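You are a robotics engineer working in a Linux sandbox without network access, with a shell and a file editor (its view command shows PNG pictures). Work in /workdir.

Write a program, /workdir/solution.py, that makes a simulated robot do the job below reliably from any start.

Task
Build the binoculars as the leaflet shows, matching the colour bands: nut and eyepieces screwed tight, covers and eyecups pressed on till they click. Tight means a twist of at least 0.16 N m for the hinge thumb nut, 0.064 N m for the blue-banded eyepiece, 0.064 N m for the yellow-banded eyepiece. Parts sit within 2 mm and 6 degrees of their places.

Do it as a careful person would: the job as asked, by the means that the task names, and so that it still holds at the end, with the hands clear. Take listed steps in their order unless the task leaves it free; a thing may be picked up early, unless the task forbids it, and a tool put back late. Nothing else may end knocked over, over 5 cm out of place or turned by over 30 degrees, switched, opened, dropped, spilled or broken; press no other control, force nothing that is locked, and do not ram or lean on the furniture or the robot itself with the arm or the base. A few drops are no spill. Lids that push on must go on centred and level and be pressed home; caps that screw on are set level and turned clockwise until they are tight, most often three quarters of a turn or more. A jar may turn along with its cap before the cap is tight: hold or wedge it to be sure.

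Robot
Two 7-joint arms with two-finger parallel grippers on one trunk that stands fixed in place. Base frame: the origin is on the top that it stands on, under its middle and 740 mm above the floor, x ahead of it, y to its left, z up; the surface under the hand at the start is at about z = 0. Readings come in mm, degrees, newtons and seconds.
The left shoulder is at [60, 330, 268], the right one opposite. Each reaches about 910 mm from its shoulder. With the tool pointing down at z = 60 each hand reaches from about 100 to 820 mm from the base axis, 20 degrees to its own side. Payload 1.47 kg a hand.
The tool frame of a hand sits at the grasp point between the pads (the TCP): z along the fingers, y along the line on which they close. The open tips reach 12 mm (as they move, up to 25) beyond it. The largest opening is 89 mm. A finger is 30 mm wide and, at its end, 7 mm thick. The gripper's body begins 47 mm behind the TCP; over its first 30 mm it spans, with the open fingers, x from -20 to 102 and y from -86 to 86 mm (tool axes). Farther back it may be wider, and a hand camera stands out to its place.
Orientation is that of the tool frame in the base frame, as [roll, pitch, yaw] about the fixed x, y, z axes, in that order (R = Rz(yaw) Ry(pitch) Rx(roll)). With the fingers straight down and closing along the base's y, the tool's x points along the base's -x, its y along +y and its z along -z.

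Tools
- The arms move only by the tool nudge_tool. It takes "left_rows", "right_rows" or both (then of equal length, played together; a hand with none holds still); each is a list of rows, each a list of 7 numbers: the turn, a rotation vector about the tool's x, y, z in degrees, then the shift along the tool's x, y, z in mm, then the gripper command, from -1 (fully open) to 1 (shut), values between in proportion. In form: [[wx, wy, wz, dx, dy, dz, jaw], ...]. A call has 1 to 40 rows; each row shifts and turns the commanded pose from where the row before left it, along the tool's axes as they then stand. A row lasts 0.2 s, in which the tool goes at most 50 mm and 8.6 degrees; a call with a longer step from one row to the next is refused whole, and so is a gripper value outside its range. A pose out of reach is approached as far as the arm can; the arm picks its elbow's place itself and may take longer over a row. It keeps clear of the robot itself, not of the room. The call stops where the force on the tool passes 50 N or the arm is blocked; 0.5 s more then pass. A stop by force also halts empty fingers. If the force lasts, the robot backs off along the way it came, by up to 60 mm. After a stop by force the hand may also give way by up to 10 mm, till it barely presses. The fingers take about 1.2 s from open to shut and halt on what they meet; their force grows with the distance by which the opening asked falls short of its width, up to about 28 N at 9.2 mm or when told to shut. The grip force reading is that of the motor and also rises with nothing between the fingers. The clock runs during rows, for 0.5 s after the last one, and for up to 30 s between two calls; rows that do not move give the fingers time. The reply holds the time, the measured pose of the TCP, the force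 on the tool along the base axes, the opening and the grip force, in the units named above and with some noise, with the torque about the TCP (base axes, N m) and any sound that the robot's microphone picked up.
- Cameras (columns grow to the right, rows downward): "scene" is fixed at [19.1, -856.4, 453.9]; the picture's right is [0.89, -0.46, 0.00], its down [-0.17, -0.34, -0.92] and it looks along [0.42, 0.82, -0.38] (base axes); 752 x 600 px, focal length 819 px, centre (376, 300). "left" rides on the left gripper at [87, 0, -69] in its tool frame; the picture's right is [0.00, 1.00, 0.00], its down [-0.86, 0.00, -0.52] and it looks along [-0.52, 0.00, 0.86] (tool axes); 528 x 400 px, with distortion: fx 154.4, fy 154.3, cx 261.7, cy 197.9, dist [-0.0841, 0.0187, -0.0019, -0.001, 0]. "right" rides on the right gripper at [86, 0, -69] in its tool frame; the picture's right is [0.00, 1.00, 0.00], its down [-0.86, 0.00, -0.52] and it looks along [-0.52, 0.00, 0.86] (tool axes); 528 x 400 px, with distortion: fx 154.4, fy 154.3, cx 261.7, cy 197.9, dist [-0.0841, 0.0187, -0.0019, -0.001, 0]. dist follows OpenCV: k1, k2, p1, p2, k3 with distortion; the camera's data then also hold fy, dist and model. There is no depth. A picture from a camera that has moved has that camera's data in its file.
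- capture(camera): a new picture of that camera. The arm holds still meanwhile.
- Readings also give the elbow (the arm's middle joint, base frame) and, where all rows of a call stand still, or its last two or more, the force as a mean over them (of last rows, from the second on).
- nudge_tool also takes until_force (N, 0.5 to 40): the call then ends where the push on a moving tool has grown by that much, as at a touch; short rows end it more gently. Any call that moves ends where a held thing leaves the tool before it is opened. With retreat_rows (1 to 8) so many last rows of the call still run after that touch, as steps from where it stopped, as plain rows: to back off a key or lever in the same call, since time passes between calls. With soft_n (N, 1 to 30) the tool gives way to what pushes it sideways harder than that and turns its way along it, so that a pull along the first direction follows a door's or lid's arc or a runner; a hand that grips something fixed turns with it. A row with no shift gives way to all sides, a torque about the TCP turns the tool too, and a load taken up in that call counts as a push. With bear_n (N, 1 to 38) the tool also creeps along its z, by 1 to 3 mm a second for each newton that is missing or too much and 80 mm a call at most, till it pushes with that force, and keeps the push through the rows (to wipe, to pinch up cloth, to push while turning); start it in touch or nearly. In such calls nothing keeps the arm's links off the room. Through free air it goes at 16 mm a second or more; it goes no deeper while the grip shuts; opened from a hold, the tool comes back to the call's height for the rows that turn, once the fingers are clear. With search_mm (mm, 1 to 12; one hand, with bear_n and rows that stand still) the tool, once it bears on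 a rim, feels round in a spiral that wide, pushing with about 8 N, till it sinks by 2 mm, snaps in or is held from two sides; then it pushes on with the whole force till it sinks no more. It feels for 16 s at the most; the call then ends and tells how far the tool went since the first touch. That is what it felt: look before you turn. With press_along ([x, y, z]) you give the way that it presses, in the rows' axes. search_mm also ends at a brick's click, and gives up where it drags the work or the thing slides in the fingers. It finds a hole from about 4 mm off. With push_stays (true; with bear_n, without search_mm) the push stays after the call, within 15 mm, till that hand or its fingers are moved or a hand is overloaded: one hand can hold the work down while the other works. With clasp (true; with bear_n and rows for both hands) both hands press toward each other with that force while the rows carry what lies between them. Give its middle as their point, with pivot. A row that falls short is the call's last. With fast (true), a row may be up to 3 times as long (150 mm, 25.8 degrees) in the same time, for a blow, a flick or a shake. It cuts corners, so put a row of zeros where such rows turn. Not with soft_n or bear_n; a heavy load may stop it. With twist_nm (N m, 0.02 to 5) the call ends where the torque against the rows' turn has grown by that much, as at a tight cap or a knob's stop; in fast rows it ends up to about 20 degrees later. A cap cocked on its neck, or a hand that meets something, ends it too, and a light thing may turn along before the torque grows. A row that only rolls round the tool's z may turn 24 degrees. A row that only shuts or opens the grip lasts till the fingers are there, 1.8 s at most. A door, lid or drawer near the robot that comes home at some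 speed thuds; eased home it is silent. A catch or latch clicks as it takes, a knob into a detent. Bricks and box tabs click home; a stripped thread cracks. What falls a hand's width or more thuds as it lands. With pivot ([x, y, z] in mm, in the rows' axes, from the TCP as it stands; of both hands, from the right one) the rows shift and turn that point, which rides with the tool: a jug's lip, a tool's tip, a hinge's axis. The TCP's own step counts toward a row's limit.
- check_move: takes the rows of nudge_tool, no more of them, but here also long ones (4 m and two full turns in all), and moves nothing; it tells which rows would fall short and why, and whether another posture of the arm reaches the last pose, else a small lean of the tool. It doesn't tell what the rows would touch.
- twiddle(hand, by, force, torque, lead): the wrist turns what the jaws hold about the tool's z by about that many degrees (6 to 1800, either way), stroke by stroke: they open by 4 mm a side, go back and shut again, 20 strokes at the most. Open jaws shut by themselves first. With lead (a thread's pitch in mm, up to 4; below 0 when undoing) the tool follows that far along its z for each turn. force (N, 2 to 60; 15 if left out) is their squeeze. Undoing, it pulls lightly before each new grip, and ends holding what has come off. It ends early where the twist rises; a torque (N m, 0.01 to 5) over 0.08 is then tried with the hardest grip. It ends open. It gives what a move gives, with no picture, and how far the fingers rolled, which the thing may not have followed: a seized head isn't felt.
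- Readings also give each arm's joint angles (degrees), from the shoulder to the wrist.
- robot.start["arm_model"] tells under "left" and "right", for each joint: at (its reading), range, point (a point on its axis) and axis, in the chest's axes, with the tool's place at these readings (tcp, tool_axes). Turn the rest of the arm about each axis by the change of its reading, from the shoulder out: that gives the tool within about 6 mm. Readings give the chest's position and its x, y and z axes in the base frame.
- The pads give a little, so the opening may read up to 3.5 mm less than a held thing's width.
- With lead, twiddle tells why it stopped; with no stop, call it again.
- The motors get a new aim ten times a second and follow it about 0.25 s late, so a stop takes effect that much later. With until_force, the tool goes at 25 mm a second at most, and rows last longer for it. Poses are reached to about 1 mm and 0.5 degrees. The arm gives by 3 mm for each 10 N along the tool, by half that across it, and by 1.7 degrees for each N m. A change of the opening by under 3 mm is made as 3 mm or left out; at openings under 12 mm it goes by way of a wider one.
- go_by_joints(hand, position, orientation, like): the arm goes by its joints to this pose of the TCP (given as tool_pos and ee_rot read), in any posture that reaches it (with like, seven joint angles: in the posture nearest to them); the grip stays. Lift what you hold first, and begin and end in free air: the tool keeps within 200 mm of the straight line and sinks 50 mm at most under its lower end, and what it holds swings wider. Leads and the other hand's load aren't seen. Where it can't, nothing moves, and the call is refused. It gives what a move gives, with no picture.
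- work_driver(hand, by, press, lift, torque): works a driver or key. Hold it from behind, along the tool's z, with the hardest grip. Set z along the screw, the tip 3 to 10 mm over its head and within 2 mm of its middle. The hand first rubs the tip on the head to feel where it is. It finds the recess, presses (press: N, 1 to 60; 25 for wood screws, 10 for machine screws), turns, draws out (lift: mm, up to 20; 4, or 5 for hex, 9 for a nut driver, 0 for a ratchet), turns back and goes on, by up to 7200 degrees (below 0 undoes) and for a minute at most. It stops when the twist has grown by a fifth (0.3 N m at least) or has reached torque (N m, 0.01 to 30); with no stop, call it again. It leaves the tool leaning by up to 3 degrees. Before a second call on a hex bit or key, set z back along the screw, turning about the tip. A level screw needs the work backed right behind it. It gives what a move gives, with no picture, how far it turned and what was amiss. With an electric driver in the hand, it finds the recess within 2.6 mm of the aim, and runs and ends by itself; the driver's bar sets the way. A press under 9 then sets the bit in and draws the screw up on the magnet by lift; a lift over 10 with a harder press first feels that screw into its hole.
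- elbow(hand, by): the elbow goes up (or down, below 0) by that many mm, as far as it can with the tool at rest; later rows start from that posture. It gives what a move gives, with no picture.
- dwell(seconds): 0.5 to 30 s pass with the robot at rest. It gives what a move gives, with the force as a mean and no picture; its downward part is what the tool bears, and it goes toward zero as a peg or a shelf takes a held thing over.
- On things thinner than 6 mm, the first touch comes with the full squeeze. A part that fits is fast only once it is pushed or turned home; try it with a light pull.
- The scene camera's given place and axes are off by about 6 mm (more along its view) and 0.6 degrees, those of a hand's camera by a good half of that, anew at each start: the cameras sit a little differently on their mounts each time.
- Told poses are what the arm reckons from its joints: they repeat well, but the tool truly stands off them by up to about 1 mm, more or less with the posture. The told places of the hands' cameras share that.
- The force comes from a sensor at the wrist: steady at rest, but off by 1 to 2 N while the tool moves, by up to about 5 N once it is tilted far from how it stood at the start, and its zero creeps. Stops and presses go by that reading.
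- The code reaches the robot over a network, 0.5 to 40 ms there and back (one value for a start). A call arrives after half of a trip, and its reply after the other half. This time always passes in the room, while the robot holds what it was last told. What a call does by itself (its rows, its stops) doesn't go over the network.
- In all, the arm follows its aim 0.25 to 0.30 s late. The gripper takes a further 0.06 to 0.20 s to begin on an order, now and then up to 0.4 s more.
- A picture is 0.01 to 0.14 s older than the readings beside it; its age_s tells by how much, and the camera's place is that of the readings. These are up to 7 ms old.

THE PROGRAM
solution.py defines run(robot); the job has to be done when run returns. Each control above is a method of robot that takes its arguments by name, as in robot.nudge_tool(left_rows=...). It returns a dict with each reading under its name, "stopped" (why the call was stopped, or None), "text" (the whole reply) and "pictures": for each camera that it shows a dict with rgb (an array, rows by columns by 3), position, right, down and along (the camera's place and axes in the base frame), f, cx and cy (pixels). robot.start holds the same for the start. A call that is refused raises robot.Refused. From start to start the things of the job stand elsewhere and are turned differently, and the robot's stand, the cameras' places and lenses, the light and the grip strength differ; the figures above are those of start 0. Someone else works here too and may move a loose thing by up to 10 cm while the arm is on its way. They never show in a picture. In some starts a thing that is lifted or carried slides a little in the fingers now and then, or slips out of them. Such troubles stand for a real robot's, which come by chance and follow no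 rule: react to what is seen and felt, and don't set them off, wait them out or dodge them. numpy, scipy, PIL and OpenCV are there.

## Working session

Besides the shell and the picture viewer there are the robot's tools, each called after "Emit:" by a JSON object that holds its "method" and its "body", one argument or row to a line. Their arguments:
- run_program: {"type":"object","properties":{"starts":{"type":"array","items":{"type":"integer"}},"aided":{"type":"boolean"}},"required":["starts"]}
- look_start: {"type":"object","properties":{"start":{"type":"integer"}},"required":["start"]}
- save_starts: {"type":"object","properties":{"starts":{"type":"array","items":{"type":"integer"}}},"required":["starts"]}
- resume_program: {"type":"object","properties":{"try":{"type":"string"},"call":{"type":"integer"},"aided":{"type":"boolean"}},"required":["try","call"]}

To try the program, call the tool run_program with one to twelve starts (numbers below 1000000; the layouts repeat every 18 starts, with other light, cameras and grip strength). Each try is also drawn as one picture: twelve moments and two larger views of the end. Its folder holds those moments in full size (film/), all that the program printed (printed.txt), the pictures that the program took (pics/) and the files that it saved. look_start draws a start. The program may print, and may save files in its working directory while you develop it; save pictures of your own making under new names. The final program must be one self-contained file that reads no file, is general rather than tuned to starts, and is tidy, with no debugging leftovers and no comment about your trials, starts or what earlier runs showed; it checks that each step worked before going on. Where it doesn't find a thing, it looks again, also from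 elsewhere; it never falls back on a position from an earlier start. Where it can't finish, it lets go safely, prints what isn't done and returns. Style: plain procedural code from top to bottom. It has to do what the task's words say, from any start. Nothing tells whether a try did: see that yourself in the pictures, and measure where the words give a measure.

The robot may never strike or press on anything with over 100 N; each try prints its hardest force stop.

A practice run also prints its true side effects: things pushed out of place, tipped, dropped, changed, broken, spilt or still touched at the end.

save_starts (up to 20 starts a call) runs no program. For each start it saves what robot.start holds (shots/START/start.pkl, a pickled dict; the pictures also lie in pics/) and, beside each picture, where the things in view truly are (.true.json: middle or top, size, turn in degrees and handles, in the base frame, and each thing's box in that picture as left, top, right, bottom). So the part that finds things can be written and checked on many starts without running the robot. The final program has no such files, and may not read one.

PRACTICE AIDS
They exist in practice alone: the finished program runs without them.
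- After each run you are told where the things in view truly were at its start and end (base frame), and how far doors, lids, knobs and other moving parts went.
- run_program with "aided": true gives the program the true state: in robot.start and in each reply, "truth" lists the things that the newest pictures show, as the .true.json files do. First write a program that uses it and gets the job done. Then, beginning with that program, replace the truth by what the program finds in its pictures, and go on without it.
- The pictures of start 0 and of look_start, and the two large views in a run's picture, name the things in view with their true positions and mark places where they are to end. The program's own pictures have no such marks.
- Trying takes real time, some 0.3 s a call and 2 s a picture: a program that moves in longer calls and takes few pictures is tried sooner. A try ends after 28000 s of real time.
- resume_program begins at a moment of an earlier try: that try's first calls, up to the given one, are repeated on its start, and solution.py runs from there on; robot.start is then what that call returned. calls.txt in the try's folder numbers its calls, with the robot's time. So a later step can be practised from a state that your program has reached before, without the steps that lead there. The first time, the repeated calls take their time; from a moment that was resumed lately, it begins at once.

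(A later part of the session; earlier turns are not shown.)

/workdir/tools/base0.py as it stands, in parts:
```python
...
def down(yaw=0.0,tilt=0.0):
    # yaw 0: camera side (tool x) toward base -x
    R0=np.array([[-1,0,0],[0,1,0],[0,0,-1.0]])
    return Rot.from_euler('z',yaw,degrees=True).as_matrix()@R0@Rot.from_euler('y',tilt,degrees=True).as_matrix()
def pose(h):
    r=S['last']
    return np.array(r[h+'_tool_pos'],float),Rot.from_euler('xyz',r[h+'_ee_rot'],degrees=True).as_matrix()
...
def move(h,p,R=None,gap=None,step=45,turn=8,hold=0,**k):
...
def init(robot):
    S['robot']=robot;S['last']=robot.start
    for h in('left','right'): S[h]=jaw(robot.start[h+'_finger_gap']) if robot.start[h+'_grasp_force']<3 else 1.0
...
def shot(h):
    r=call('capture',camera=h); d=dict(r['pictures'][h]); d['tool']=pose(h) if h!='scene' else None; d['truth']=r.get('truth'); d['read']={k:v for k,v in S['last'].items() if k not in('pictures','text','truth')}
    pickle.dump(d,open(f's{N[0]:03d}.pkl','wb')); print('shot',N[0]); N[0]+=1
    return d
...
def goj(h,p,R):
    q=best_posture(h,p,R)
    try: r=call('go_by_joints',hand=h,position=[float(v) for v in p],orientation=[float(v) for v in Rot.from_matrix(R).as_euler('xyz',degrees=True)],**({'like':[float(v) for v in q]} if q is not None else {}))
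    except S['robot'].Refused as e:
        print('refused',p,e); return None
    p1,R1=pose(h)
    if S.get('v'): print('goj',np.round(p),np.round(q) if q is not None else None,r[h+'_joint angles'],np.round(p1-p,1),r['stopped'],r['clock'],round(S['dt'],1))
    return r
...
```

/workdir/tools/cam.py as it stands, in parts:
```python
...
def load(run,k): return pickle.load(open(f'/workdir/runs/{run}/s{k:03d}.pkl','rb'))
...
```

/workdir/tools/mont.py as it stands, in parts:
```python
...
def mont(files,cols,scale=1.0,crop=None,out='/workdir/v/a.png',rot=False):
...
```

```bash
cd /workdir; cat tools/cam.py tools/mont.py tools/layouts.py tools/cal2.py
```

```text
import numpy as np,cv2,pickle
from scipy.spatial.transform import Rotation as Rot
def load(run,k): return pickle.load(open(f'/workdir/runs/{run}/s{k:03d}.pkl','rb'))
def camera(d,off=np.zeros(6)):
    A=np.array([d['right'],d['down'],d['along']],float); c=np.array(d['position'],float)
    if d.get('tool') is not None:
        c=c+A.T@off[:3]; A=Rot.from_rotvec(off[3:],degrees=True).as_matrix()@A
    return dict(A=A,c=c,f=np.array([d['f'],d.get('fy',d['f'])]),o=np.array([d['cx'],d['cy']]),k=np.array(d.get('dist',np.zeros(5))),rgb=d['rgb'])
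def project(C,P):
    q=(np.asarray(P,float)-C['c'])@C['A'].T; z=np.maximum(q[...,2],1e-3); x=q[...,0]/z;y=q[...,1]/z
    r=x*x+y*y;k=C['k']; g=1+k[0]*r+k[1]*r*r
    return np.stack([x*g+2*k[2]*x*y+k[3]*(r+2*x*x),y*g+k[2]*(r+2*y*y)+2*k[3]*x*y],-1)*C['f']+C['o']
def rays(C,uv):
    K=np.array([[C['f'][0],0,C['o'][0]],[0,C['f'][1],C['o'][1]],[0,0,1]])
    n=cv2.undistortPointsIter(np.asarray(uv,float).reshape(-1,1,2),K,C['k'],None,None,(3,50,1e-9)).reshape(-1,2)
    return np.c_[n,np.ones(len(n))]@C['A']
def onplane(C,uv,z,ax=2):
    d=rays(C,uv); return C['c']+d*((z-C['c'][ax])/d[:,ax:ax+1])
def sample(C,P,interp=cv2.INTER_CUBIC):
    uv=project(C,P).astype(np.float32); return cv2.remap(C['rgb'],uv[...,0],uv[...,1],interp)
def ortho(C,x0,x1,y0,y1,z,res):
    # up = +x, left = +y
    X,Y=np.meshgrid(np.arange(x1,x0,-res),np.arange(y1,y0,-res),indexing='ij')
    return sample(C,np.stack([X,Y,np.full_like(X,z)],-1))
def gridded(im,x1,y1,res,step=10):
    im=im.copy(); h,w=im.shape[:2]
    for v in np.arange(np.floor(y1/step)*step,y1-w*res,-step):
        u=int(round((y1-v)/res)); cv2.line(im,(u,0),(u,8),(255,255,0),1); cv2.putText(im,f'{v:.0f}',(u-8,20),0,.4,(255,255,0),1)
        for t in np.arange(np.floor(x1/step)*step,x1-h*res,-step): cv2.circle(im,(u,int(round((x1-t)/res))),1,(255,0,0),-1)
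    for v in np.arange(np.floor(x1/step)*step,x1-h*res,-step):
        u=int(round((x1-v)/res)); cv2.line(im,(0,u),(8,u),(255,255,0),1); cv2.putText(im,f'{v:.0f}',(10,u+4),0,.4,(255,255,0),1)
    return im
import sys
from PIL import Image, ImageDraw
def mont(files,cols,scale=1.0,crop=None,out='/workdir/v/a.png',rot=False):
    ims=[]
    for f in files:
        im=(Image.open(f) if isinstance(f,str) else Image.fromarray(f)).convert('RGB')
        if crop: im=im.crop(crop)
        if rot: im=im.rotate(180)
        if scale!=1: im=im.resize((int(im.width*scale),int(im.height*scale)),Image.BICUBIC)
        if isinstance(f,str): ImageDraw.Draw(im).text((3,3),f.split('/')[-1],fill=(255,255,0))
        ims.append(im)
    w=max(i.width for i in ims);h=max(i.height for i in ims)
    W=Image.new('RGB',(w*cols,h*((len(ims)+cols-1)//cols)))
    for i,im in enumerate(ims): W.paste(im,(i%cols*w,i//cols*h))
    W.save(out)
if __name__=='__main__':
    a=sys.argv
    mont(a[4:],int(a[1]),float(a[2]),None if a[3]=='-' else tuple(map(int,a[3].split(','))))
import json,glob,pickle,sys
def truth(s):
    out=[]
    for c in ['scene','left','right']:
        for t in json.load(open(f'/workdir/shots/{s}/pics/000_{c}.true.json'))['things']:
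            if not any(o['name']==t['name'] and o['centre']==t['centre'] for o in out): out.append(t)
    return out
if __name__=='__main__':
  ab={'hinge collar':'col','red hinge ring':'red','mounted prism':'mp','bare prism':'bp','dioptre ring':'dr','hinge thumb nut':'nut','blue-banded prism cover':'cB','yellow-banded prism cover':'cY','blue-banded eyepiece':'eB','yellow-banded eyepiece':'eY','rubber eyecup':'cup','binocular body':'BODY'}
  for s in range(18):
    T=truth(s)
    st=pickle.load(open(f'/workdir/shots/{s}/start.pkl','rb'))
    print(s,len(T),' '.join(f"{ab.get(t['name'],t['name'])}({t['centre'][0]:.0f},{t['centre'][1]:.0f},{t['centre'][2]:.0f};{t['yaw']:.0f},{t['tilt']})" for t in sorted(T,key=lambda t:ab.get(t['name'],t['name']))), st['left_tool_pos'],st['right_tool_pos'])
import sys; sys.path.insert(0,'/workdir/tools')
from cam import *; from mont import mont
from scipy.optimize import least_squares
from scipy.ndimage import gaussian_filter1d as G, map_coordinates
np.set_printoptions(precision=2,suppress=True,linewidth=160)
def seg(a,b,n):
    a=np.array(a,float);b=np.array(b,float); t=np.linspace(0,1,n)[:,None]; return a+(b-a)*t,np.tile((b-a)/np.linalg.norm(b-a),(n,1))
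def circ(c,r,n):
    a=np.arange(n)*2*np.pi/n; return np.array(c)+r*np.c_[np.cos(a),np.sin(a),0*a],np.c_[-np.sin(a),np.cos(a),0*a]
def rev(s,f=True): return (s[0],-s[1]) if f else s
def cat(L): return np.vstack([l[0] for l in L]),np.vstack([l[1] for l in L])
# orientation: seen from the camera the dark side lies to the left of the tangent (counter-clockwise round dark things from above)
def body(g):
    return cat([circ([g[0],s*g[1],83],g[2],24) for s in(1,-1)]+[seg([g[3],*[(25,45),(-45,-25)][k][:1],g[5]],[g[3],[(25,45),(-45,-25)][k][1],g[5]],8) for k in(0,1)]+[seg([g[4],a,g[5]],[g[4],b,g[5]],12) for a,b in((66,25),(-25,-66))])
def plate(g):
    return cat([seg([g[6],70,g[8]],[g[6],-70,g[8]],20),seg([g[7],-85,g[8]],[g[7],85,g[8]],20)])
def fingers(g,gap):
    L=[];h=gap/2+g[12];t=g[9]
    for s in(1,-1):
        L+=[rev(e,s>0) for e in [seg([g[10],s*h,t-25],[g[10],s*h,t-6],8),seg([g[10]+5,s*h,t],[g[11]-5,s*h,t],10),seg([g[11],s*(h+1.5),t],[g[11],s*(h+g[13]-1.5),t],5),seg([g[11],s*(h+g[13]),t-4],[g[11],s*(h+g[13]),t-10],6)]]
    return cat(L)
def hits(C,P,T,reach):
    uv=project(C,P); t=project(C,P+.1*T)-uv; n=np.c_[-t[:,1],t[:,0]]/np.linalg.norm(t,axis=1)[:,None]
    s=np.arange(-reach-2,reach+2.01,.1); q=uv[:,None]+s[None,:,None]*n[:,None]
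    g=cv2.remap(C['rgb'].astype(np.float32)[...,:2].mean(2),q[...,0].astype(np.float32),q[...,1].astype(np.float32),cv2.INTER_CUBIC)
    d=G(g,7,axis=1,order=1)[:,20:-20]*10; k=d.argmax(1); ok=(d.max(1)>3)&(k>0)&(k<d.shape[1]-1)&(uv[:,1]>8)&(uv[:,0]>8)&(uv[:,0]<520)
    return uv+s[20:-20][k][:,None]*n,n,ok
sets=[('005_start1',[0,2,3,4,5,7,8,9],(316,0)),('005_start1',[10,12,13,14,15,17,18,19],(316,0)),('004_start0',[0,1,3,5,6,7],(316,-50))]
if __name__=='__main__':
  D=[[load(run,k) for k in ks] for run,ks,B in sets]
  x=np.r_[0.5,1.2,-7.4,0,0,0, 2,-.5,8.3,0,0,0, 1.7,-1.5,2,0,0,0, 317,0.8,0,0, 315,-.8,0,0, 317,-50,0,0, 8.8,57.3,7.7,29.5,-29.5,56,45,-43,6, 12,-15,15,0,7]
  def pts(x,s,d):
    b=x[18+4*s:22+4*s]; g=x[30:]; R=Rot.from_euler('z',b[2],degrees=True).as_matrix()
    P,T=body(g); P2,T2=plate(g); P3,T3=fingers(g,88.8); p,Rt=d['tool']
    return np.vstack([P@R.T+[b[0],b[1],0],P2+[b[0]+b[3],b[1],0],P3@Rt.T+p]),np.vstack([T@R.T,T2,T3@Rt.T])
  for reach in (5,3,2,1.5,1.5):
    obs=[(s,d,hits(camera(d,x[6*s:6*s+6]),*pts(x,s,d),reach)) for s in range(3) for d in D[s]]
    def f(x):
        o=[((project(camera(d,x[6*s:6*s+6]),pts(x,s,d)[0])-uv)*n).sum(1)[ok] for s,d,(uv,n,ok) in obs]
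        return np.r_[np.concatenate(o),(x[:18].reshape(3,6)*[.05,.05,.05,.5,.5,.5]).ravel(),x[[21,25,29]],5*(x[33]+x[34]),5*x[42]]
    r=least_squares(f,x,loss='soft_l1',f_scale=.3); x=r.x
  print(x[:18].reshape(3,6),'\n',x[18:30],'\n',x[30:],np.median(abs(r.fun)))
  pickle.dump(x,open('/workdir/v/cal.pkl','wb'))
  ims=[]
  for s,d,(uv,n,ok) in [obs[0],obs[11]]:
    im=cv2.resize(d['rgb'],None,fx=3,fy=3,interpolation=cv2.INTER_CUBIC); q=project(camera(d,x[6*s:6*s+6]),pts(x,s,d)[0])
    for a,o in zip(q,ok): cv2.circle(im,tuple(np.round(a*3+1).astype(int)),1,(0,255,0) if o else (255,0,0),-1)
    ims.append(im[:900,420:1170])
  mont(ims,2)
```

```bash
cd /workdir; ls -la --time-style=full-iso runs/012_start26/s0{00,07,13,14}.pkl runs/012_start34/s0{00,07,13,14}.pkl; cat runs/012_start26/printed.txt; python3 tools/layouts.py; cat shots/1/pics/000_scene.true.json | head -c 3000
```

```text
-rw-r--r-- 1 agent agent  635426 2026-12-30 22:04:30.130924170 +0000 runs/012_start26/s000.pkl
-rw-r--r-- 1 agent agent  635427 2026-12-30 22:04:49.011260694 +0000 runs/012_start26/s007.pkl
-rw-r--r-- 1 agent agent  635427 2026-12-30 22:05:00.638049800 +0000 runs/012_start26/s013.pkl
-rw-r--r-- 1 agent agent 1355088 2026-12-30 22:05:04.507355438 +0000 runs/012_start26/s014.pkl
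-rw-r--r-- 1 agent agent  635426 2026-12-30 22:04:29.913330584 +0000 runs/012_start34/s000.pkl
-rw-r--r-- 1 agent agent  635427 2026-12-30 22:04:49.893644417 +0000 runs/012_start34/s007.pkl
-rw-r--r-- 1 agent agent  635427 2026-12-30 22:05:02.000978175 +0000 runs/012_start34/s013.pkl
-rw-r--r-- 1 agent agent 1355088 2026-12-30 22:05:06.005645096 +0000 runs/012_start34/s014.pkl
left [312. 180. 211.] 20 [-0.1 -0.2  0.4] [38.1, -35.1, -6.3, 150.8, -4.3, 64.2, -125.3] 12.4
shot 0
left [284. 515. 211.] 60 [-1.6  0.9 -0.2] [3.9, -45.1, -37.4, 149.7, -26.8, 71.3, -134.8] 15.7
shot 1
left [412. 342. 211.] 45 [ 0.3 -1.7 -0.1] [26.5, -24.5, -25.8, 141.4, -11.8, 61.3, -126.4] 18.0
shot 2
left [314. 415. 211.] 170 [0.3 1.1 0. ] [-9.0, -41.6, -8.5, 154.6, -6.1, 66.5, -23.3] 21.8
shot 3
left [323. 120. 211.] 180 [ 0.  -0.6 -1.1] [7.0, -28.2, 28.6, 143.4, 14.9, 63.0, 25.7] 25.6
shot 4
left [208. 100. 211.] 200 [ 0.6  0.6 -0.6] [14.5, -49.8, 35.9, 152.5, 27.7, 73.0, 51.0] 27.8
shot 5
left [195.  23. 211.] 150 [ 0.1 -0.6 -0.1] [23.8, -32.2, 37.8, 143.1, 21.3, 65.2, 17.7] 29.7
shot 6
left [300. 200. 300.] 100 [-0.6  0.6  0.2] [27.6, -41.5, 0.5, 140.3, 0.5, 81.0, -52.3] 33.5
right [ 312. -180.  211.] -20 [-0.3  0.6  0.4] [77.2, -45.9, -39.2, 149.3, -28.6, 71.7, -102.7] 40.1
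shot 7
right [ 284. -515.  211.] -60 [ 0.2 -0.5 -0.6] [34.6, -71.3, -53.5, 146.4, -49.5, 92.6, -112.1] 43.3
shot 8
right [ 412. -342.  211.] -45 [0.4 0.1 0.4] [69.7, -48.3, -58.7, 138.2, -41.3, 76.4, -100.6] 45.5
shot 9
right [ 314. -415.  211.] -170 [ 0.7 -0.7  0.6] [23.7, -50.4, -35.3, 152.7, -27.5, 73.9, -2.6] 49.5
shot 10
right [ 323. -120.  211.] -180 [-1.5  0.5 -0.1] [45.0, -25.6, -5.5, 144.4, -3.2, 60.9, 41.5] 53.5
shot 11
right [ 208. -100.  211.] -200 [ 0.6 -1.1  0.8] [47.8, -40.4, 8.0, 153.8, 5.6, 66.3, 71.6] 55.6
shot 12
right [195. -23. 211.] -150 [-0.1  0.7 -0.2] [59.7, -25.2, 6.0, 143.9, 3.1, 61.5, 33.5] 57.6
shot 13
right [ 300. -200.  300.] -100 [-0.7 -0.8 -0.2] [60.5, -46.1, -22.3, 139.8, -15.8, 83.9, -33.5] 61.4
shot 14
0 16 BODY(316,-50,57;-90,0) bp(333,180,10;-53,0) bp(404,-423,10;-170,0) cB(407,16,29;-116,90) cY(277,-363,29;39,90) col(410,177,7;132,0) cup(108,204,9;-23,0) cup(429,-89,9;156,0) dr(255,339,5;156,0) dr(410,-327,5;-97,0) eB(334,-171,12;135,90) eY(182,-222,12;-157,90) mp(215,195,10;-47,0) mp(393,-154,10;120,0) nut(112,-84,7;-93,0) red(388,-234,5;-170,0) [380.4, 93.5, 349.4] [379.9, -264.1, 301.7]
1 16 BODY(316,0,57;-90,0) bp(339,224,10;158,0) bp(488,-193,10;-122,0) cB(449,393,29;72,90) cY(365,-356,29;43,90) col(411,106,7;-173,0) cup(405,-119,9;-32,0) cup(397,-37,9;160,0) dr(451,231,5;139,0) dr(182,-310,5;130,0) eB(232,123,12;79,90) eY(174,-132,12;-62,90) mp(230,337,10;45,0) mp(169,34,10;-142,0) nut(297,-174,7;153,0) red(243,-137,5;-106,0) [339.1, 196.3, 340.7] [371.1, -123.5, 364.6]
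2 16 BODY(316,-50,57;-90,0) bp(237,-65,10;-145,0) bp(453,-58,10;-60,0) cB(405,63,29;-146,90) cY(223,-202,29;-123,90) col(499,238,7;168,0) cup(200,180,9;-149,0) cup(265,-417,9;-82,0) dr(305,93,5;4,0) dr(308,-206,5;115,0) eB(352,285,12;83,90) eY(415,-149,12;-6,90) mp(333,194,10;56,0) mp(217,-2,10;-24,0) nut(374,-193,7;-8,0) red(434,-379,5;-117,0) [354.6, 166.0, 357.6] [359.6, -153.9, 369.5]
3 16 binocular leaflet(636,-14,133;-94,0) bp(243,-25,10;-73,0) bp(369,175,10;-105,0) cB(440,297,29;29,90) cY(317,-307,29;-47,90) col(278,322,7;-72,0) cup(332,294,9;22,0) cup(420,-239,9;-68,0) dr(417,47,5;89,0) dr(313,-75,5;164,0) eB(174,345,12;-127,90) eY(176,20,12;-174,90) mp(306,200,10;52,0) mp(411,-132,10;-16,0) nut(444,196,7;-5,0) red(255,-103,5;-45,0) [341.1, 312.0, 342.6] [498.3, -21.8, 308.5]
4 16 binocular leaflet(614,-25,133;-94,0) bp(234,309,10;17,0) bp(503,-353,10;169,0) cB(125,93,29;-156,90) cY(412,-277,29;27,90) col(217,-200,7;4,0) cup(224,97,9;158,0) cup(327,-230,9;-19,0) dr(161,273,5;-77,0) dr(238,-11,5;16,0) eB(386,-187,12;15,90) eY(359,121,12;90,90) mp(463,-37,10;5,0) mp(149,-93,10;-170,0) nut(234,-271,7;-14,0) red(405,-108,5;-47,0) [461.7, 29.2, 381.1] [337.1, -316.5, 344.0]
5 16 binocular leaflet(616,-149,133;-91,0) bp(461,-31,10;21,0) bp(218,-143,10;-13,0) cB(299,189,29;-14,90) cY(231,-428,29;-141,90) col(463,-106,7;105,0) cup(225,23,9;-92,0) cup(387,-363,9;30,0) dr(408,86,5;-161,0) dr(320,-418,5;-72,0) eB(407,-160,12;-32,90) eY(454,23,12;100,90) mp(523,179,10;-175,0) mp(280,-288,10;-170,0) nut(478,-191,7;28,0) red(375,-472,5;-104,0) [462.8, 5.5, 374.9] [366.4, -282.8, 359.4]
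6 16 BODY(266,0,57;-90,0) bp(350,247,10;-68,0) bp(276,-259,10;-37,0) cB(76,176,29;-98,90) cY(193,-293,29;104,90) col(408,288,7;-179,0) cup(377,24,9;-148,0) cup(85,-65,9;-163,0) dr(188,60,5;-89,0) dr(391,-231,5;97,0) eB(266,196,12;86,90) eY(152,-65,12;-119,90) mp(300,325,10;154,0) mp(373,-114,10;-8,0) nut(425,-128,7;9,0) red(455,-289,5;-103,0) [435.4, 275.1, 318.1] [364.5, -143.6, 327.2]
7 16 binocular leaflet(520,-66,133;-96,0) bp(96,28,10;149,0) bp(33,-168,10;-109,0) cB(201,356,29;-108,90) cY(339,-242,29;108,90) col(505,273,7;122,0) cup(133,159,9;153,0) cup(284,-339,9;41,0) dr(282,244,5;157,0) dr(345,-150,5;83,0) eB(163,233,12;54,90) eY(119,-188,12;-93,90) mp(283,15,10;0,0) mp(394,-344,10;-176,0) nut(321,139,7;-63,0) red(270,-156,5;-97,0) [398.7, 234.9, 350.4] [373.3, -119.2, 311.8]
8 16 binocular leaflet(506,33,133;-93,0) bp(121,166,10;-69,0) bp(351,197,10;-46,0) cB(206,471,29;151,90) cY(138,-167,29;-15,90) col(241,367,7;144,0) cup(120,81,9;-80,0) cup(258,-178,9;-108,0) dr(311,278,5;-80,0) dr(335,-171,5;-19,0) eB(284,12,12;-74,90) eY(292,-82,12;119,90) mp(113,17,10;27,0) mp(304,106,10;13,0) nut(282,-240,7;-151,0) red(228,-17,5;-30,0) [354.2, 463.8, 386.4] [462.3, 26.4, 295.2]
9 16 BODY(316,-50,57;-90,0) bp(226,92,10;89,0) bp(110,-47,10;-157,0) cB(188,274,29;-149,90) cY(482,-293,29;124,90) col(397,-233,7;164,0) cup(473,53,9;100,0) cup(407,-98,9;-70,0) dr(409,165,5;-35,0) dr(490,-46,5;-75,0) eB(134,131,12;170,90) eY(206,-234,12;31,90) mp(311,97,10;-167,0) mp(179,-100,10;-138,0) nut(251,-139,7;136,0) red(195,-330,5;-76,0) [384.8, 70.0, 284.6] [415.4, -204.1, 310.8]
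10 16 BODY(316,-50,57;-90,0) bp(394,314,10;-155,0) bp(493,-209,10;93,0) cB(277,114,29;100,90) cY(395,-275,29;3,90) col(355,222,7;87,0) cup(472,-33,9;-92,0) cup(427,74,9;-95,0) dr(180,250,5;123,0) dr(247,-92,5;20,0) eB(469,-89,12;-20,90) eY(358,75,12;147,90) mp(106,55,10;-98,0) mp(277,-208,10;-49,0) nut(135,-162,7;-7,0) red(397,-86,5;-21,0) [341.3, 193.6, 359.2] [363.4, -145.2, 362.7]
11 16 BODY(266,-50,57;-90,0) binocular leaflet(584,-75,133;-94,0) bp(229,-457,10;-47,0) cB(448,250,29;141,90) cY(329,-234,29;72,90) col(339,98,7;178,0) cup(235,82,9;172,0) cup(114,-131,9;178,0) dr(317,330,5;166,0) dr(365,-415,5;144,0) eB(167,12,12;-54,90) eY(342,20,12;113,90) mp(254,182,10;-36,0) mp(151,-51,10;74,0) nut(428,-90,7;127,0) red(231,-319,5;1,0) [383.7, 79.3, 313.8] [367.9, -280.8, 308.2]
12 16 bp(189,261,10;160,0) bp(372,-55,10;-77,0) cB(341,478,29;103,90) cY(180,-201,29;-1,90) col(467,139,7;158,0) cup(462,264,9;-2,0) cup(299,-90,9;150,0) dr(192,162,5;144,0) dr(114,-59,5;-81,0) eB(487,489,12;157,90) eY(501,-77,12;105,90) mp(309,291,10;89,0) mp(121,68,10;84,0) nut(398,82,7;-118,0) red(447,-157,5;110,0) sealed swab pack(665,550,25;-82,0) [407.4, 494.5, 286.3] [462.0, -27.0, 365.7]
13 16 BODY(316,50,57;-90,0) bp(202,162,10;-153,0) bp(383,-175,10;-79,0) cB(432,82,29;64,90) cY(461,-235,29;-2,90) col(505,243,7;-115,0) cup(258,370,9;155,0) cup(95,-123,9;28,0) dr(286,171,5;-118,0) dr(240,-48,5;-43,0) eB(581,266,12;-9,90) eY(454,-52,12;96,90) mp(368,176,10;95,0) mp(219,59,10;-4,0) nut(214,-133,7;114,0) red(473,198,5;173,0) [357.8, 159.7, 368.4] [369.3, -129.9, 375.0]
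14 16 binocular leaflet(620,35,133;-87,0) bp(344,329,10;34,0) bp(374,98,10;-82,0) cB(256,411,29;-49,90) cY(206,-36,29;-51,90) col(391,148,7;-24,0) cup(149,168,9;-43,0) cup(455,125,9;51,0) dr(196,56,5;152,0) dr(534,-214,5;179,0) eB(460,235,12;75,90) eY(385,-67,12;147,90) mp(301,224,10;-94,0) mp(391,39,10;173,0) nut(467,-96,7;168,0) red(403,-181,5;150,0) [361.2, 377.4, 342.5] [463.1, -0.1, 375.0]
15 16 BODY(266,50,57;-90,0) bp(339,93,10;34,0) bp(298,-111,10;10,0) cB(334,382,29;-68,90) cY(376,-26,29;37,90) col(240,219,7;-105,0) cup(343,186,9;142,0) cup(410,86,9;-149,0) dr(115,254,5;-51,0) dr(379,-179,5;86,0) eB(179,-14,12;-36,90) eY(309,-175,12;-31,90) mp(190,62,10;-37,0) mp(103,-8,10;-49,0) nut(163,-70,7;126,0) red(120,154,5;21,0) [400.2, 343.1, 282.4] [319.1, -28.2, 381.5]
16 16 binocular leaflet(585,97,133;-94,0) bp(240,230,10;-2,0) bp(365,123,10;-148,0) cB(99,209,29;176,90) cY(202,-279,29;78,90) col(171,252,7;169,0) cup(379,339,9;-52,0) cup(401,-162,9;106,0) dr(143,44,5;-125,0) dr(263,-17,5;121,0) eB(185,367,12;-61,90) eY(368,-1,12;169,90) mp(409,55,10;-140,0) mp(309,-119,10;3,0) nut(96,-114,7;-95,0) red(326,270,5;132,0) [332.6, 323.0, 367.4] [521.7, -29.0, 323.4]
17 16 BODY(316,50,57;-90,0) bp(412,164,10;62,0) bp(446,-195,10;106,0) cB(553,347,29;-129,90) cY(315,-331,29;-90,90) col(260,-54,7;-160,0) cup(403,397,9;-133,0) cup(414,91,9;-52,0) dr(425,-50,5;116,0) dr(464,-312,5;124,0) eB(248,210,12;147,90) eY(200,65,12;-41,90) mp(173,-13,10;-12,0) mp(279,-117,10;161,0) nut(472,22,7;-45,0) red(349,187,5;149,0) [358.1, 158.7, 374.0] [372.7, -120.6, 363.0]
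{"time_s": 0.0, "things": [{"name": "hinge collar", "centre": [411.0, 106.0, 7.0], "size": [18.0, 17.0, 14.0], "yaw": -173.0, "tilt": 0, "foot_top_z": [0.0, 14.0], "box": [336, 216, 350, 232]}, {"name": "red hinge ring", "centre": [243.0, -137.0, 5.0], "size": [28.0, 27.0, 10.0], "yaw": -106.0, "tilt": 0, "foot_top_z": [0.0, 10.0], "box": [289, 373, 314, 396]}, {"name": "mounted prism", "centre": [230.0, 337.0, 10.0], "size": [42.0, 22.0, 20.0], "yaw": 45.0, "tilt": 0, "foot_top_z": [0.0, 20.0]}, {"name": "bare prism", "centre": [339.0, 224.0, 10.0], "size": [42.0, 20.0, 20.0], "yaw": 158.0, "tilt": 0, "foot_top_z": [0.0, 20.0], "box": [250, 183, 279, 203]}, {"name": "dioptre ring", "centre": [451.0, 231.0, 5.0], "size": [34.0, 34.0, 9.0], "yaw": 139.0, "tilt": 0, "foot_top_z": [0.0, 9.0], "box": [320, 165, 343, 182]}, {"name": "mounted prism", "centre": [169.0, 34.0, 10.0], "size": [42.0, 22.0, 20.0], "yaw": -142.0, "tilt": 0, "foot_top_z": [0.0, 20.0], "box": [173, 291, 210, 329]}, {"name": "bare prism", "centre": [488.0, -193.0, 10.0], "size": [42.0, 20.0, 20.0], "yaw": -122.0, "tilt": 0, "foot_top_z": [0.0, 20.0], "box": [502, 333, 521, 360]}, {"name": "dioptre ring", "centre": [182.0, -310.0, 5.0], "size": [34.0, 34.0, 9.0], "yaw": 130.0, "tilt": 0, "foot_top_z": [0.0, 9.0], "box": [296, 512, 332, 547]}, {"name": "hinge thumb nut", "centre": [297.0, -174.0, 7.0], "size": [24.0, 24.0, 14.0], "yaw": 153.0, "tilt": 0, "foot_top_z": [0.0, 14.0], "box": [348, 378, 370, 401]}, {"name": "blue-banded prism cover", "centre": [449.0, 393.0, 29.0], "size": [58.0, 59.0, 71.0], "yaw": 72.0, "tilt": 90, "foot_top_z": [0.0, 58.0], "box": [263, 86, 308, 139]}, {"name": "blue-banded eyepiece", "centre": [232.0, 123.0, 12.0], "size": [24.0, 24.0, 36.0], "yaw": 79.0, "tilt": 90, "foot_top_z":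 [0.0, 24.0], "box": [205, 238, 227, 268]}, {"name": "rubber eyecup", "centre": [405.0, -119.0, 9.0], "size": [35.0, 35.0, 18.0], "yaw": -32.0, "tilt": 0, "foot_top_z": [0.0, 18.0], "box": [404, 310, 434, 340]}, {"name": "yellow-banded prism cover", "centre": [365.0, -356.0, 29.0], "size": [58.0, 59.0, 71.0], "yaw": 43.0, "tilt": 90, "foot_top_z": [0.0, 58.0], "box": [457, 436, 539, 530]}, {"name": "yellow-banded eyepiece", "centre": [174.0, -132.0, 12.0], "size": [24.0, 24.0, 36.0], "yaw": -62.0, "tilt": 90, "foot_top_z": [0.0, 24.0], "box": [222, 383, 260, 415]}, {"name": "rubber eyecup", "centre": [397.0, -37.0, 9.0], "size": [35.0, 35.0, 18.0], "yaw": 160.0, "tilt": 0, "foot_top_z": [0.0, 18.0], "box": [367, 273, 396, 301]}, {"name": "binocular body", "centre": [316.0, 0.0, 57.0], "size": [150.0, 59.0, 97.0], "yaw": -90.0, "tilt": 0, "foot_top_z": [8.0, 105.0], "box": [266, 205, 355, 314]}]}
```

```bash
cd /workdir; python3 -c "
import sys; sys.path.insert(0,'tools')
from cam import *; from mont import mont
mont([load('012_start26',k)['rgb'] for k in range(14)],4,0.9)
"
```

```text
(no output)
```

View /workdir/v/a.png

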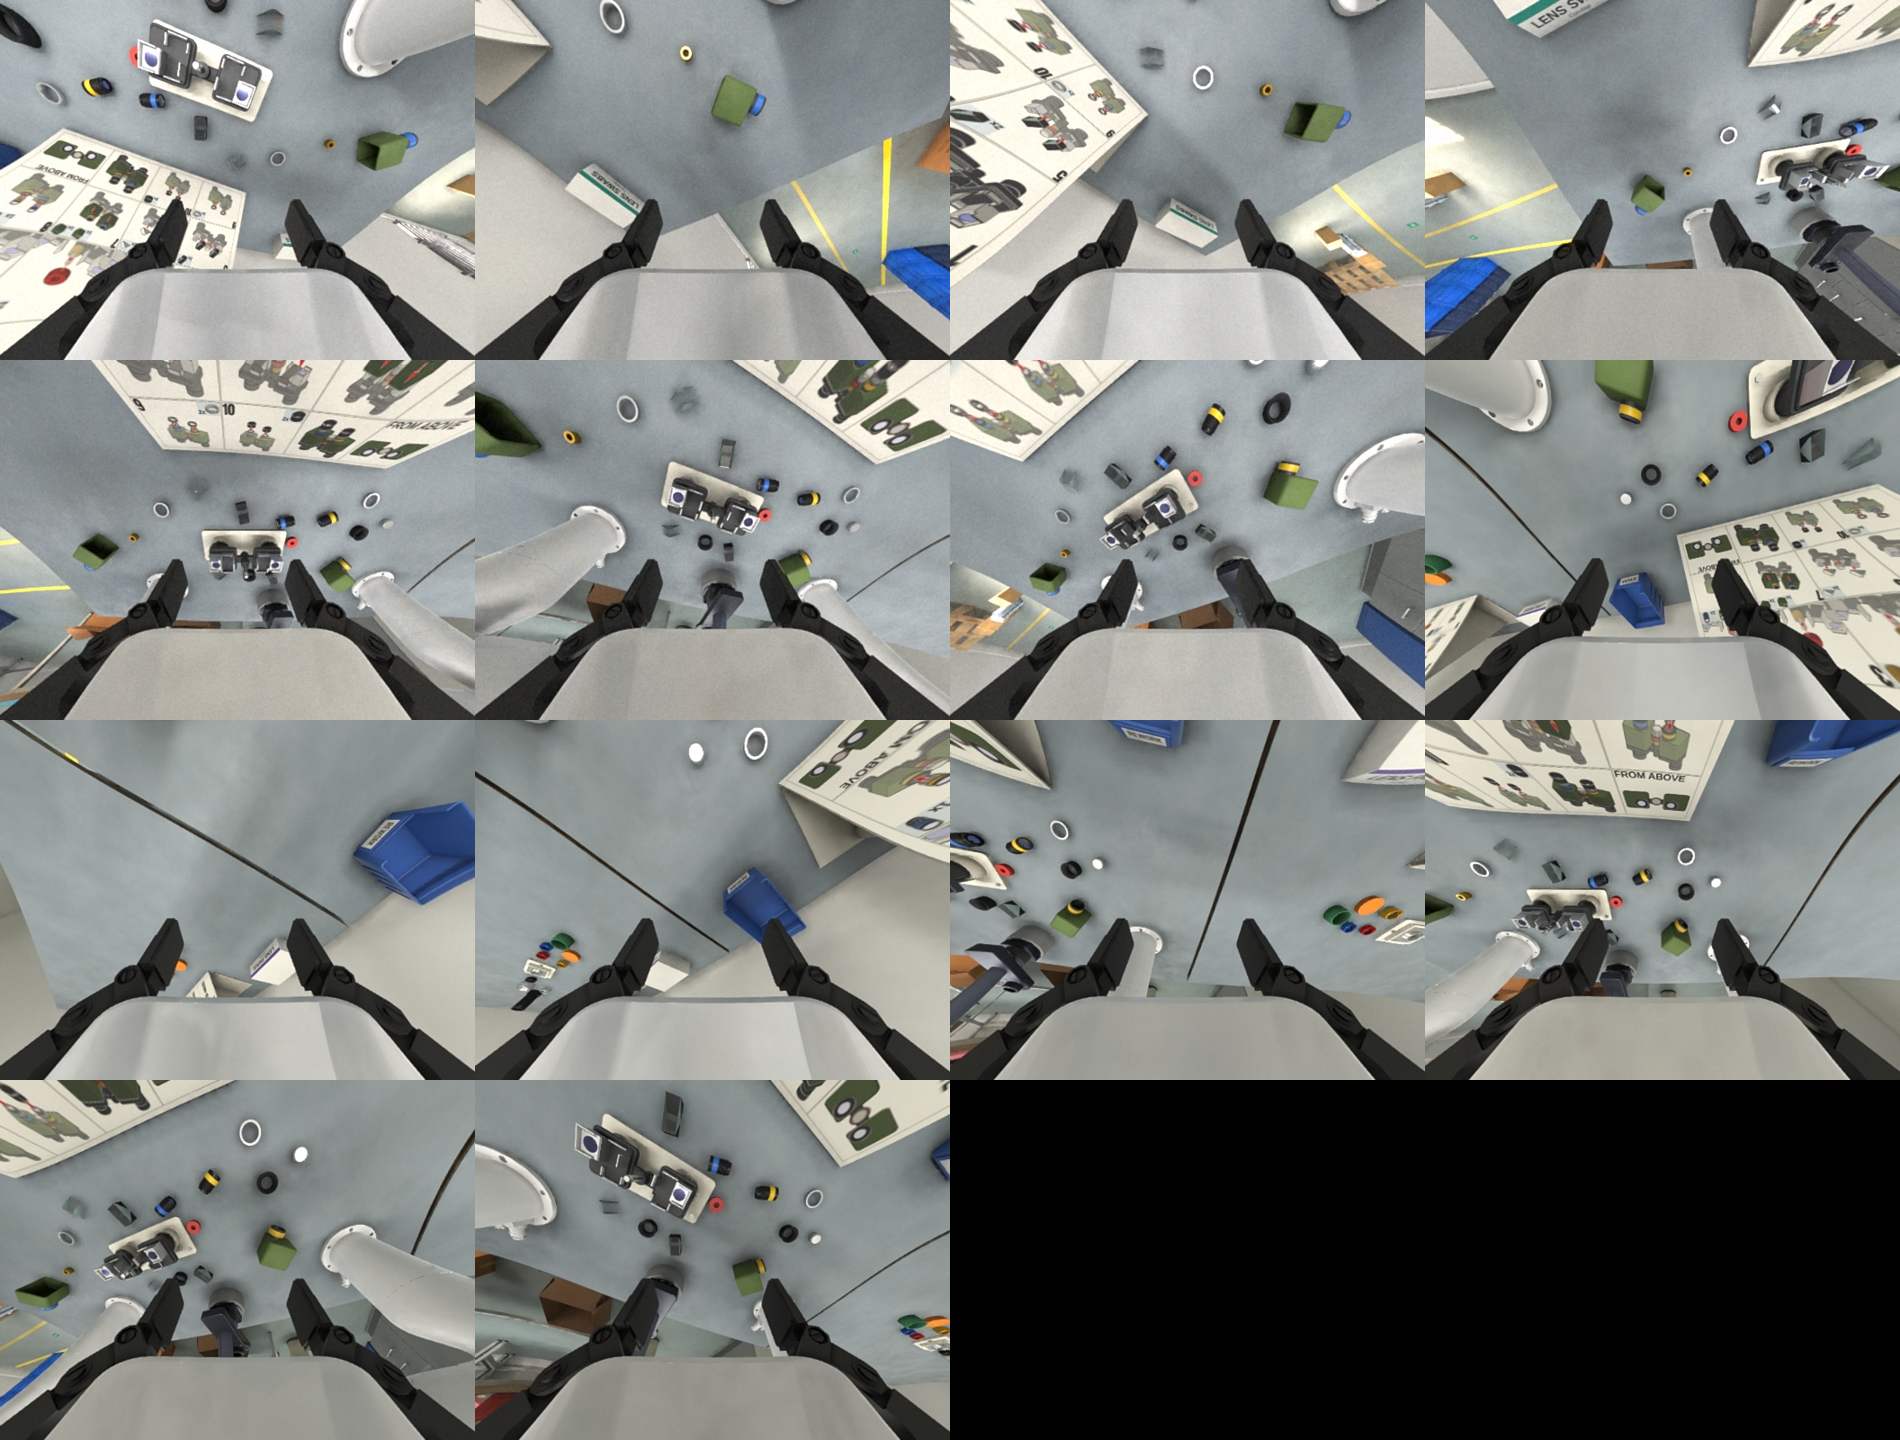

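```bash
cd /workdir; tail -5 runs/011_start1/calls.txt; cat runs/011_start1/printed.txt | tail -30 | cut -c1-260; ls runs/004_start0 runs/011_start1; grep -n "camat\|shot" runs/004_start0/solution.py | tail -12
```

```text
204 308.9 s capture
205 310.8 s nudge_tool
206 311.8 s nudge_tool
207 311.8 s capture
208 311.9 s capture
gripped [224.3, 340.4, 34.7] [-180.0, 0.0, 135.0] F [0.2, 0.2, -0.1] M [0.0, 0.04, 0.0] gap 42.0 27.3  254.7 
shot 3
above [313.7, -30.3, 126.0] [179.9, 0.1, 89.9] F [0.5, 0.1, -0.4] M [-0.01, 0.07, 0.01] gap 42.0 27.0  259.7 
shot 4
down [314.3, -29.6, 98.5] [-179.7, -0.2, 90.4] F [0.4, -0.1, 0.3] M [0.01, 0.09, 0.01] gap 42.0 27.4 stopped in row 17 (right hand): the force on the tool changed by as mu 263.7 
   T mounted prism [315.0, -35.0, 73.0] 0.0 1 [63.0, 83.0]
   T mounted prism [315.0, 37.0, 73.0] 180.0 0 [63.0, 83.0]
   T mounted prism [315.0, -35.0, 73.0] 0.0 0 [63.0, 83.0]
   T mounted prism [315.0, 37.0, 73.0] 180.0 0 [63.0, 83.0]
shot 5
gripped [486.7, -194.1, 31.3] [-179.8, -0.1, 58.2] F [0.4, 0.0, -0.8] M [0.0, 0.06, 0.0] gap 19.9 28.4  274.0 
shot 6
above [324.1, -46.1, 124.2] [180.0, 0.4, 90.4] F [0.3, -0.1, -0.8] M [0.02, 0.04, 0.0] gap 19.9 27.3  281.8 
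shot 7
down [323.5, -46.4, 114.7] [-180.0, 0.2, 90.2] F [0.5, 1.6, -0.1] M [0.02, 0.03, 0.0] gap 19.9 27.6 stopped in row 7 (right hand): the force on the tool changed by as muc 283.8 
   T bare prism [339.0, 224.0, 10.0] 158.0 0 [0.0, 20.0]
   T bare prism [324.0, -46.0, 93.0] -90.0 0 [83.0, 103.0]
   T bare prism [339.0, 224.0, 10.0] 158.0 0 [0.0, 20.0]
   T bare prism [324.0, -46.0, 93.0] -90.0 0 [83.0, 103.0]
shot 8
gripped [339.7, 224.9, 31.9] [-179.9, 0.0, -22.1] F [-0.1, -0.3, 0.5] M [0.0, -0.04, 0.01] gap 19.9 27.6  300.6 
shot 9
above [326.1, 46.6, 123.6] [179.9, 0.1, -89.8] F [0.1, 0.3, 0.0] M [-0.05, -0.01, 0.0] gap 19.9 28.2  306.9 
shot 10
down [325.9, 46.5, 116.3] [179.9, 0.1, -90.3] F [-0.2, 0.0, 0.4] M [0.02, -0.04, 0.02] gap 19.9 27.3 stopped in row 7 (left hand): the force on the tool changed by as much 308.8 
   T bare prism [326.0, 46.0, 93.0] 90.0 0 [83.0, 103.0]
   T bare prism [324.0, -46.0, 93.0] -90.0 0 [83.0, 103.0]
   T bare prism [326.0, 46.0, 93.0] 90.0 0 [83.0, 103.0]
   T bare prism [324.0, -46.0, 93.0] -90.0 0 [83.0, 103.0]
shot 11
runs/004_start0:
calls.txt
film
film.png
pics
printed.txt
s000.pkl
s001.pkl
s002.pkl
s003.pkl
s004.pkl
s005.pkl
s006.pkl
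s007.pkl
s008.pkl
s009.pkl
s010.pkl
s011.pkl
s012.pkl
s013.pkl
s014.pkl
s015.pkl
s016.pkl
s017.pkl
s018.pkl
s019.pkl
s020.pkl
s021.pkl
s022.pkl
s023.pkl
s024.pkl
s025.pkl
s026.pkl
s027.pkl
s028.pkl
s029.pkl
s030.pkl
s031.pkl
s032.pkl
solution.py

runs/011_start1:
calls.txt
film
film.png
pics
printed.txt
s000.pkl
s001.pkl
s002.pkl
s003.pkl
s004.pkl
s005.pkl
s006.pkl
s007.pkl
s008.pkl
s009.pkl
s010.pkl
s011.pkl
solution.py
80:    camat(h,[240,-50,230],0); shot(h)
81:    camat(h,[170,-50,130],0,-20); shot(h)
82:    camat(h,[170,-10,100],0,-25); shot(h)
83:    camat(h,[170,-10,230],0)
86:        camat(h,[c[0],c[1],200],0)
87:        camat(h,[c[0],c[1],z-10],0); shot(h)
88:        camat(h,[c[0]-60,c[1],z],0); shot(h)
89:        camat(h,[c[0]-60,c[1],200],0)
93:        camat(h,[c[0],c[1],200],0)
94:        camat(h,[c[0],c[1],z-10],0); shot(h)
95:        if c[0]>200: camat(h,[c[0]-70,c[1],z+15],0); shot(h)
96:        camat(h,[c[0],c[1],220],0)
```

```bash
cd /workdir; sed -n 74,100p runs/004_start0/solution.py; python3 -c "
import sys; sys.path.insert(0,'tools')
from cam import *; from mont import mont
mont([load('004_start0',k)['rgb'] for k in range(8,33)],5,1.3,crop=(115,0,405,220))
"
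```

```text
        camat(h,[316,y,158],-180); shot(h)
    camat(h,[316,-50,230],-180)
    camat(h,[316,-50,230],-270); shot(h)
    camat(h,[316,-10,200],-270); shot(h)
    camat(h,[316,-10,160],-270); shot(h)
    camat(h,[316,-10,230],-270)
    camat(h,[240,-50,230],0); shot(h)
    camat(h,[170,-50,130],0,-20); shot(h)
    camat(h,[170,-10,100],0,-25); shot(h)
    camat(h,[170,-10,230],0)
    # parts
    for c,z in [((215,195),120),((333,180),110),((410,177),100),((255,339),100)]:
        camat(h,[c[0],c[1],200],0)
        camat(h,[c[0],c[1],z-10],0); shot(h)
        camat(h,[c[0]-60,c[1],z],0); shot(h)
        camat(h,[c[0]-60,c[1],200],0)
    move(h,[330,400,280])
    h='right'
    for c,z in [((182,-222),100),((277,-363),140),((410,-327),100),((404,-423),110)]:
        camat(h,[c[0],c[1],200],0)
        camat(h,[c[0],c[1],z-10],0); shot(h)
        if c[0]>200: camat(h,[c[0]-70,c[1],z+15],0); shot(h)
        camat(h,[c[0],c[1],220],0)
```

View /workdir/v/a.png

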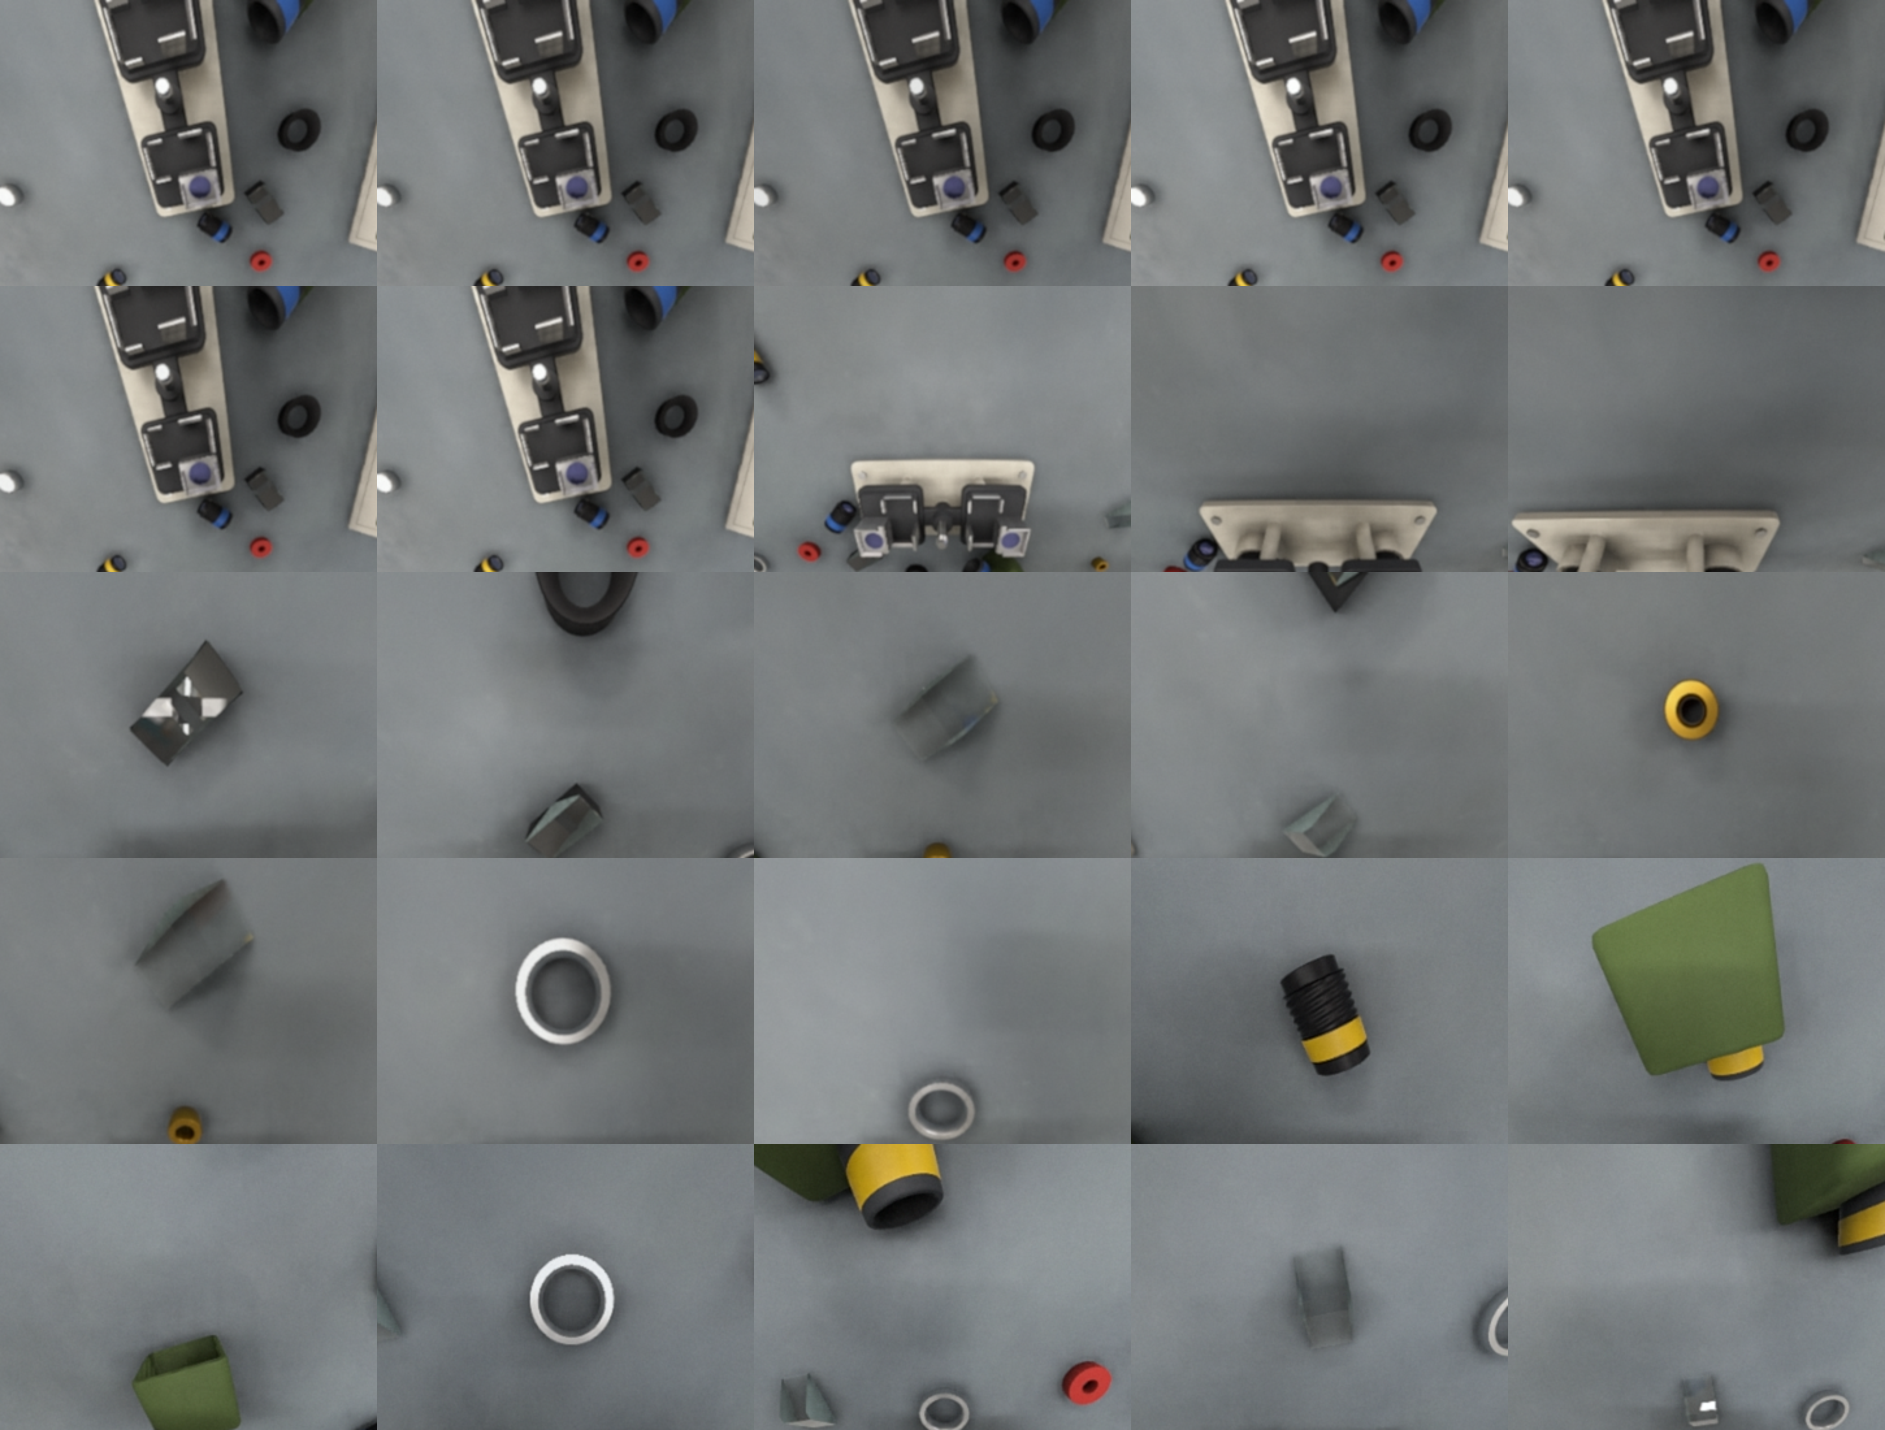

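```bash
cd /workdir; cat > e1.py <<'EOF'
def lookat(h,c,yaw,tilt=0):
    R=down(yaw,tilt); goj(h,np.array(c,float)-R@np.array([87,0,-69.]),R); shot(h)
def run(robot):
    init(robot)
    move('left',pose('left')[0]+[0,0,60])
    goj('left',[300,300,260],down(90))
    for c,yaw in [((449,393,190),90),((449,393,190),180),((449,393,190),270),((449,393,190),20),((449,480,170),270),((449,300,170),90),((540,393,170),180),((360,393,170),10)]: lookat('left',c,yaw)
    for c,yaw in [((232,123,130),0),((232,143,130),270)]: lookat('left',c,yaw)
    goj('left',[200,600,300],down(60))
    for c,yaw in [((365,-356,190),-90),((365,-356,190),-180),((365,-356,190),-270),((365,-356,190),-20),((365,-446,170),-270),((365,-266,170),-90),((455,-356,170),-180),((275,-356,170),-10)]: lookat('right',c,yaw)
    for c,yaw in [((174,-132,130),0),((174,-152,130),-270)]: lookat('right',c,yaw)
EOF
cat tools/base0.py tools/ik.py e1.py > solution.py
```

```text
(no output)
```

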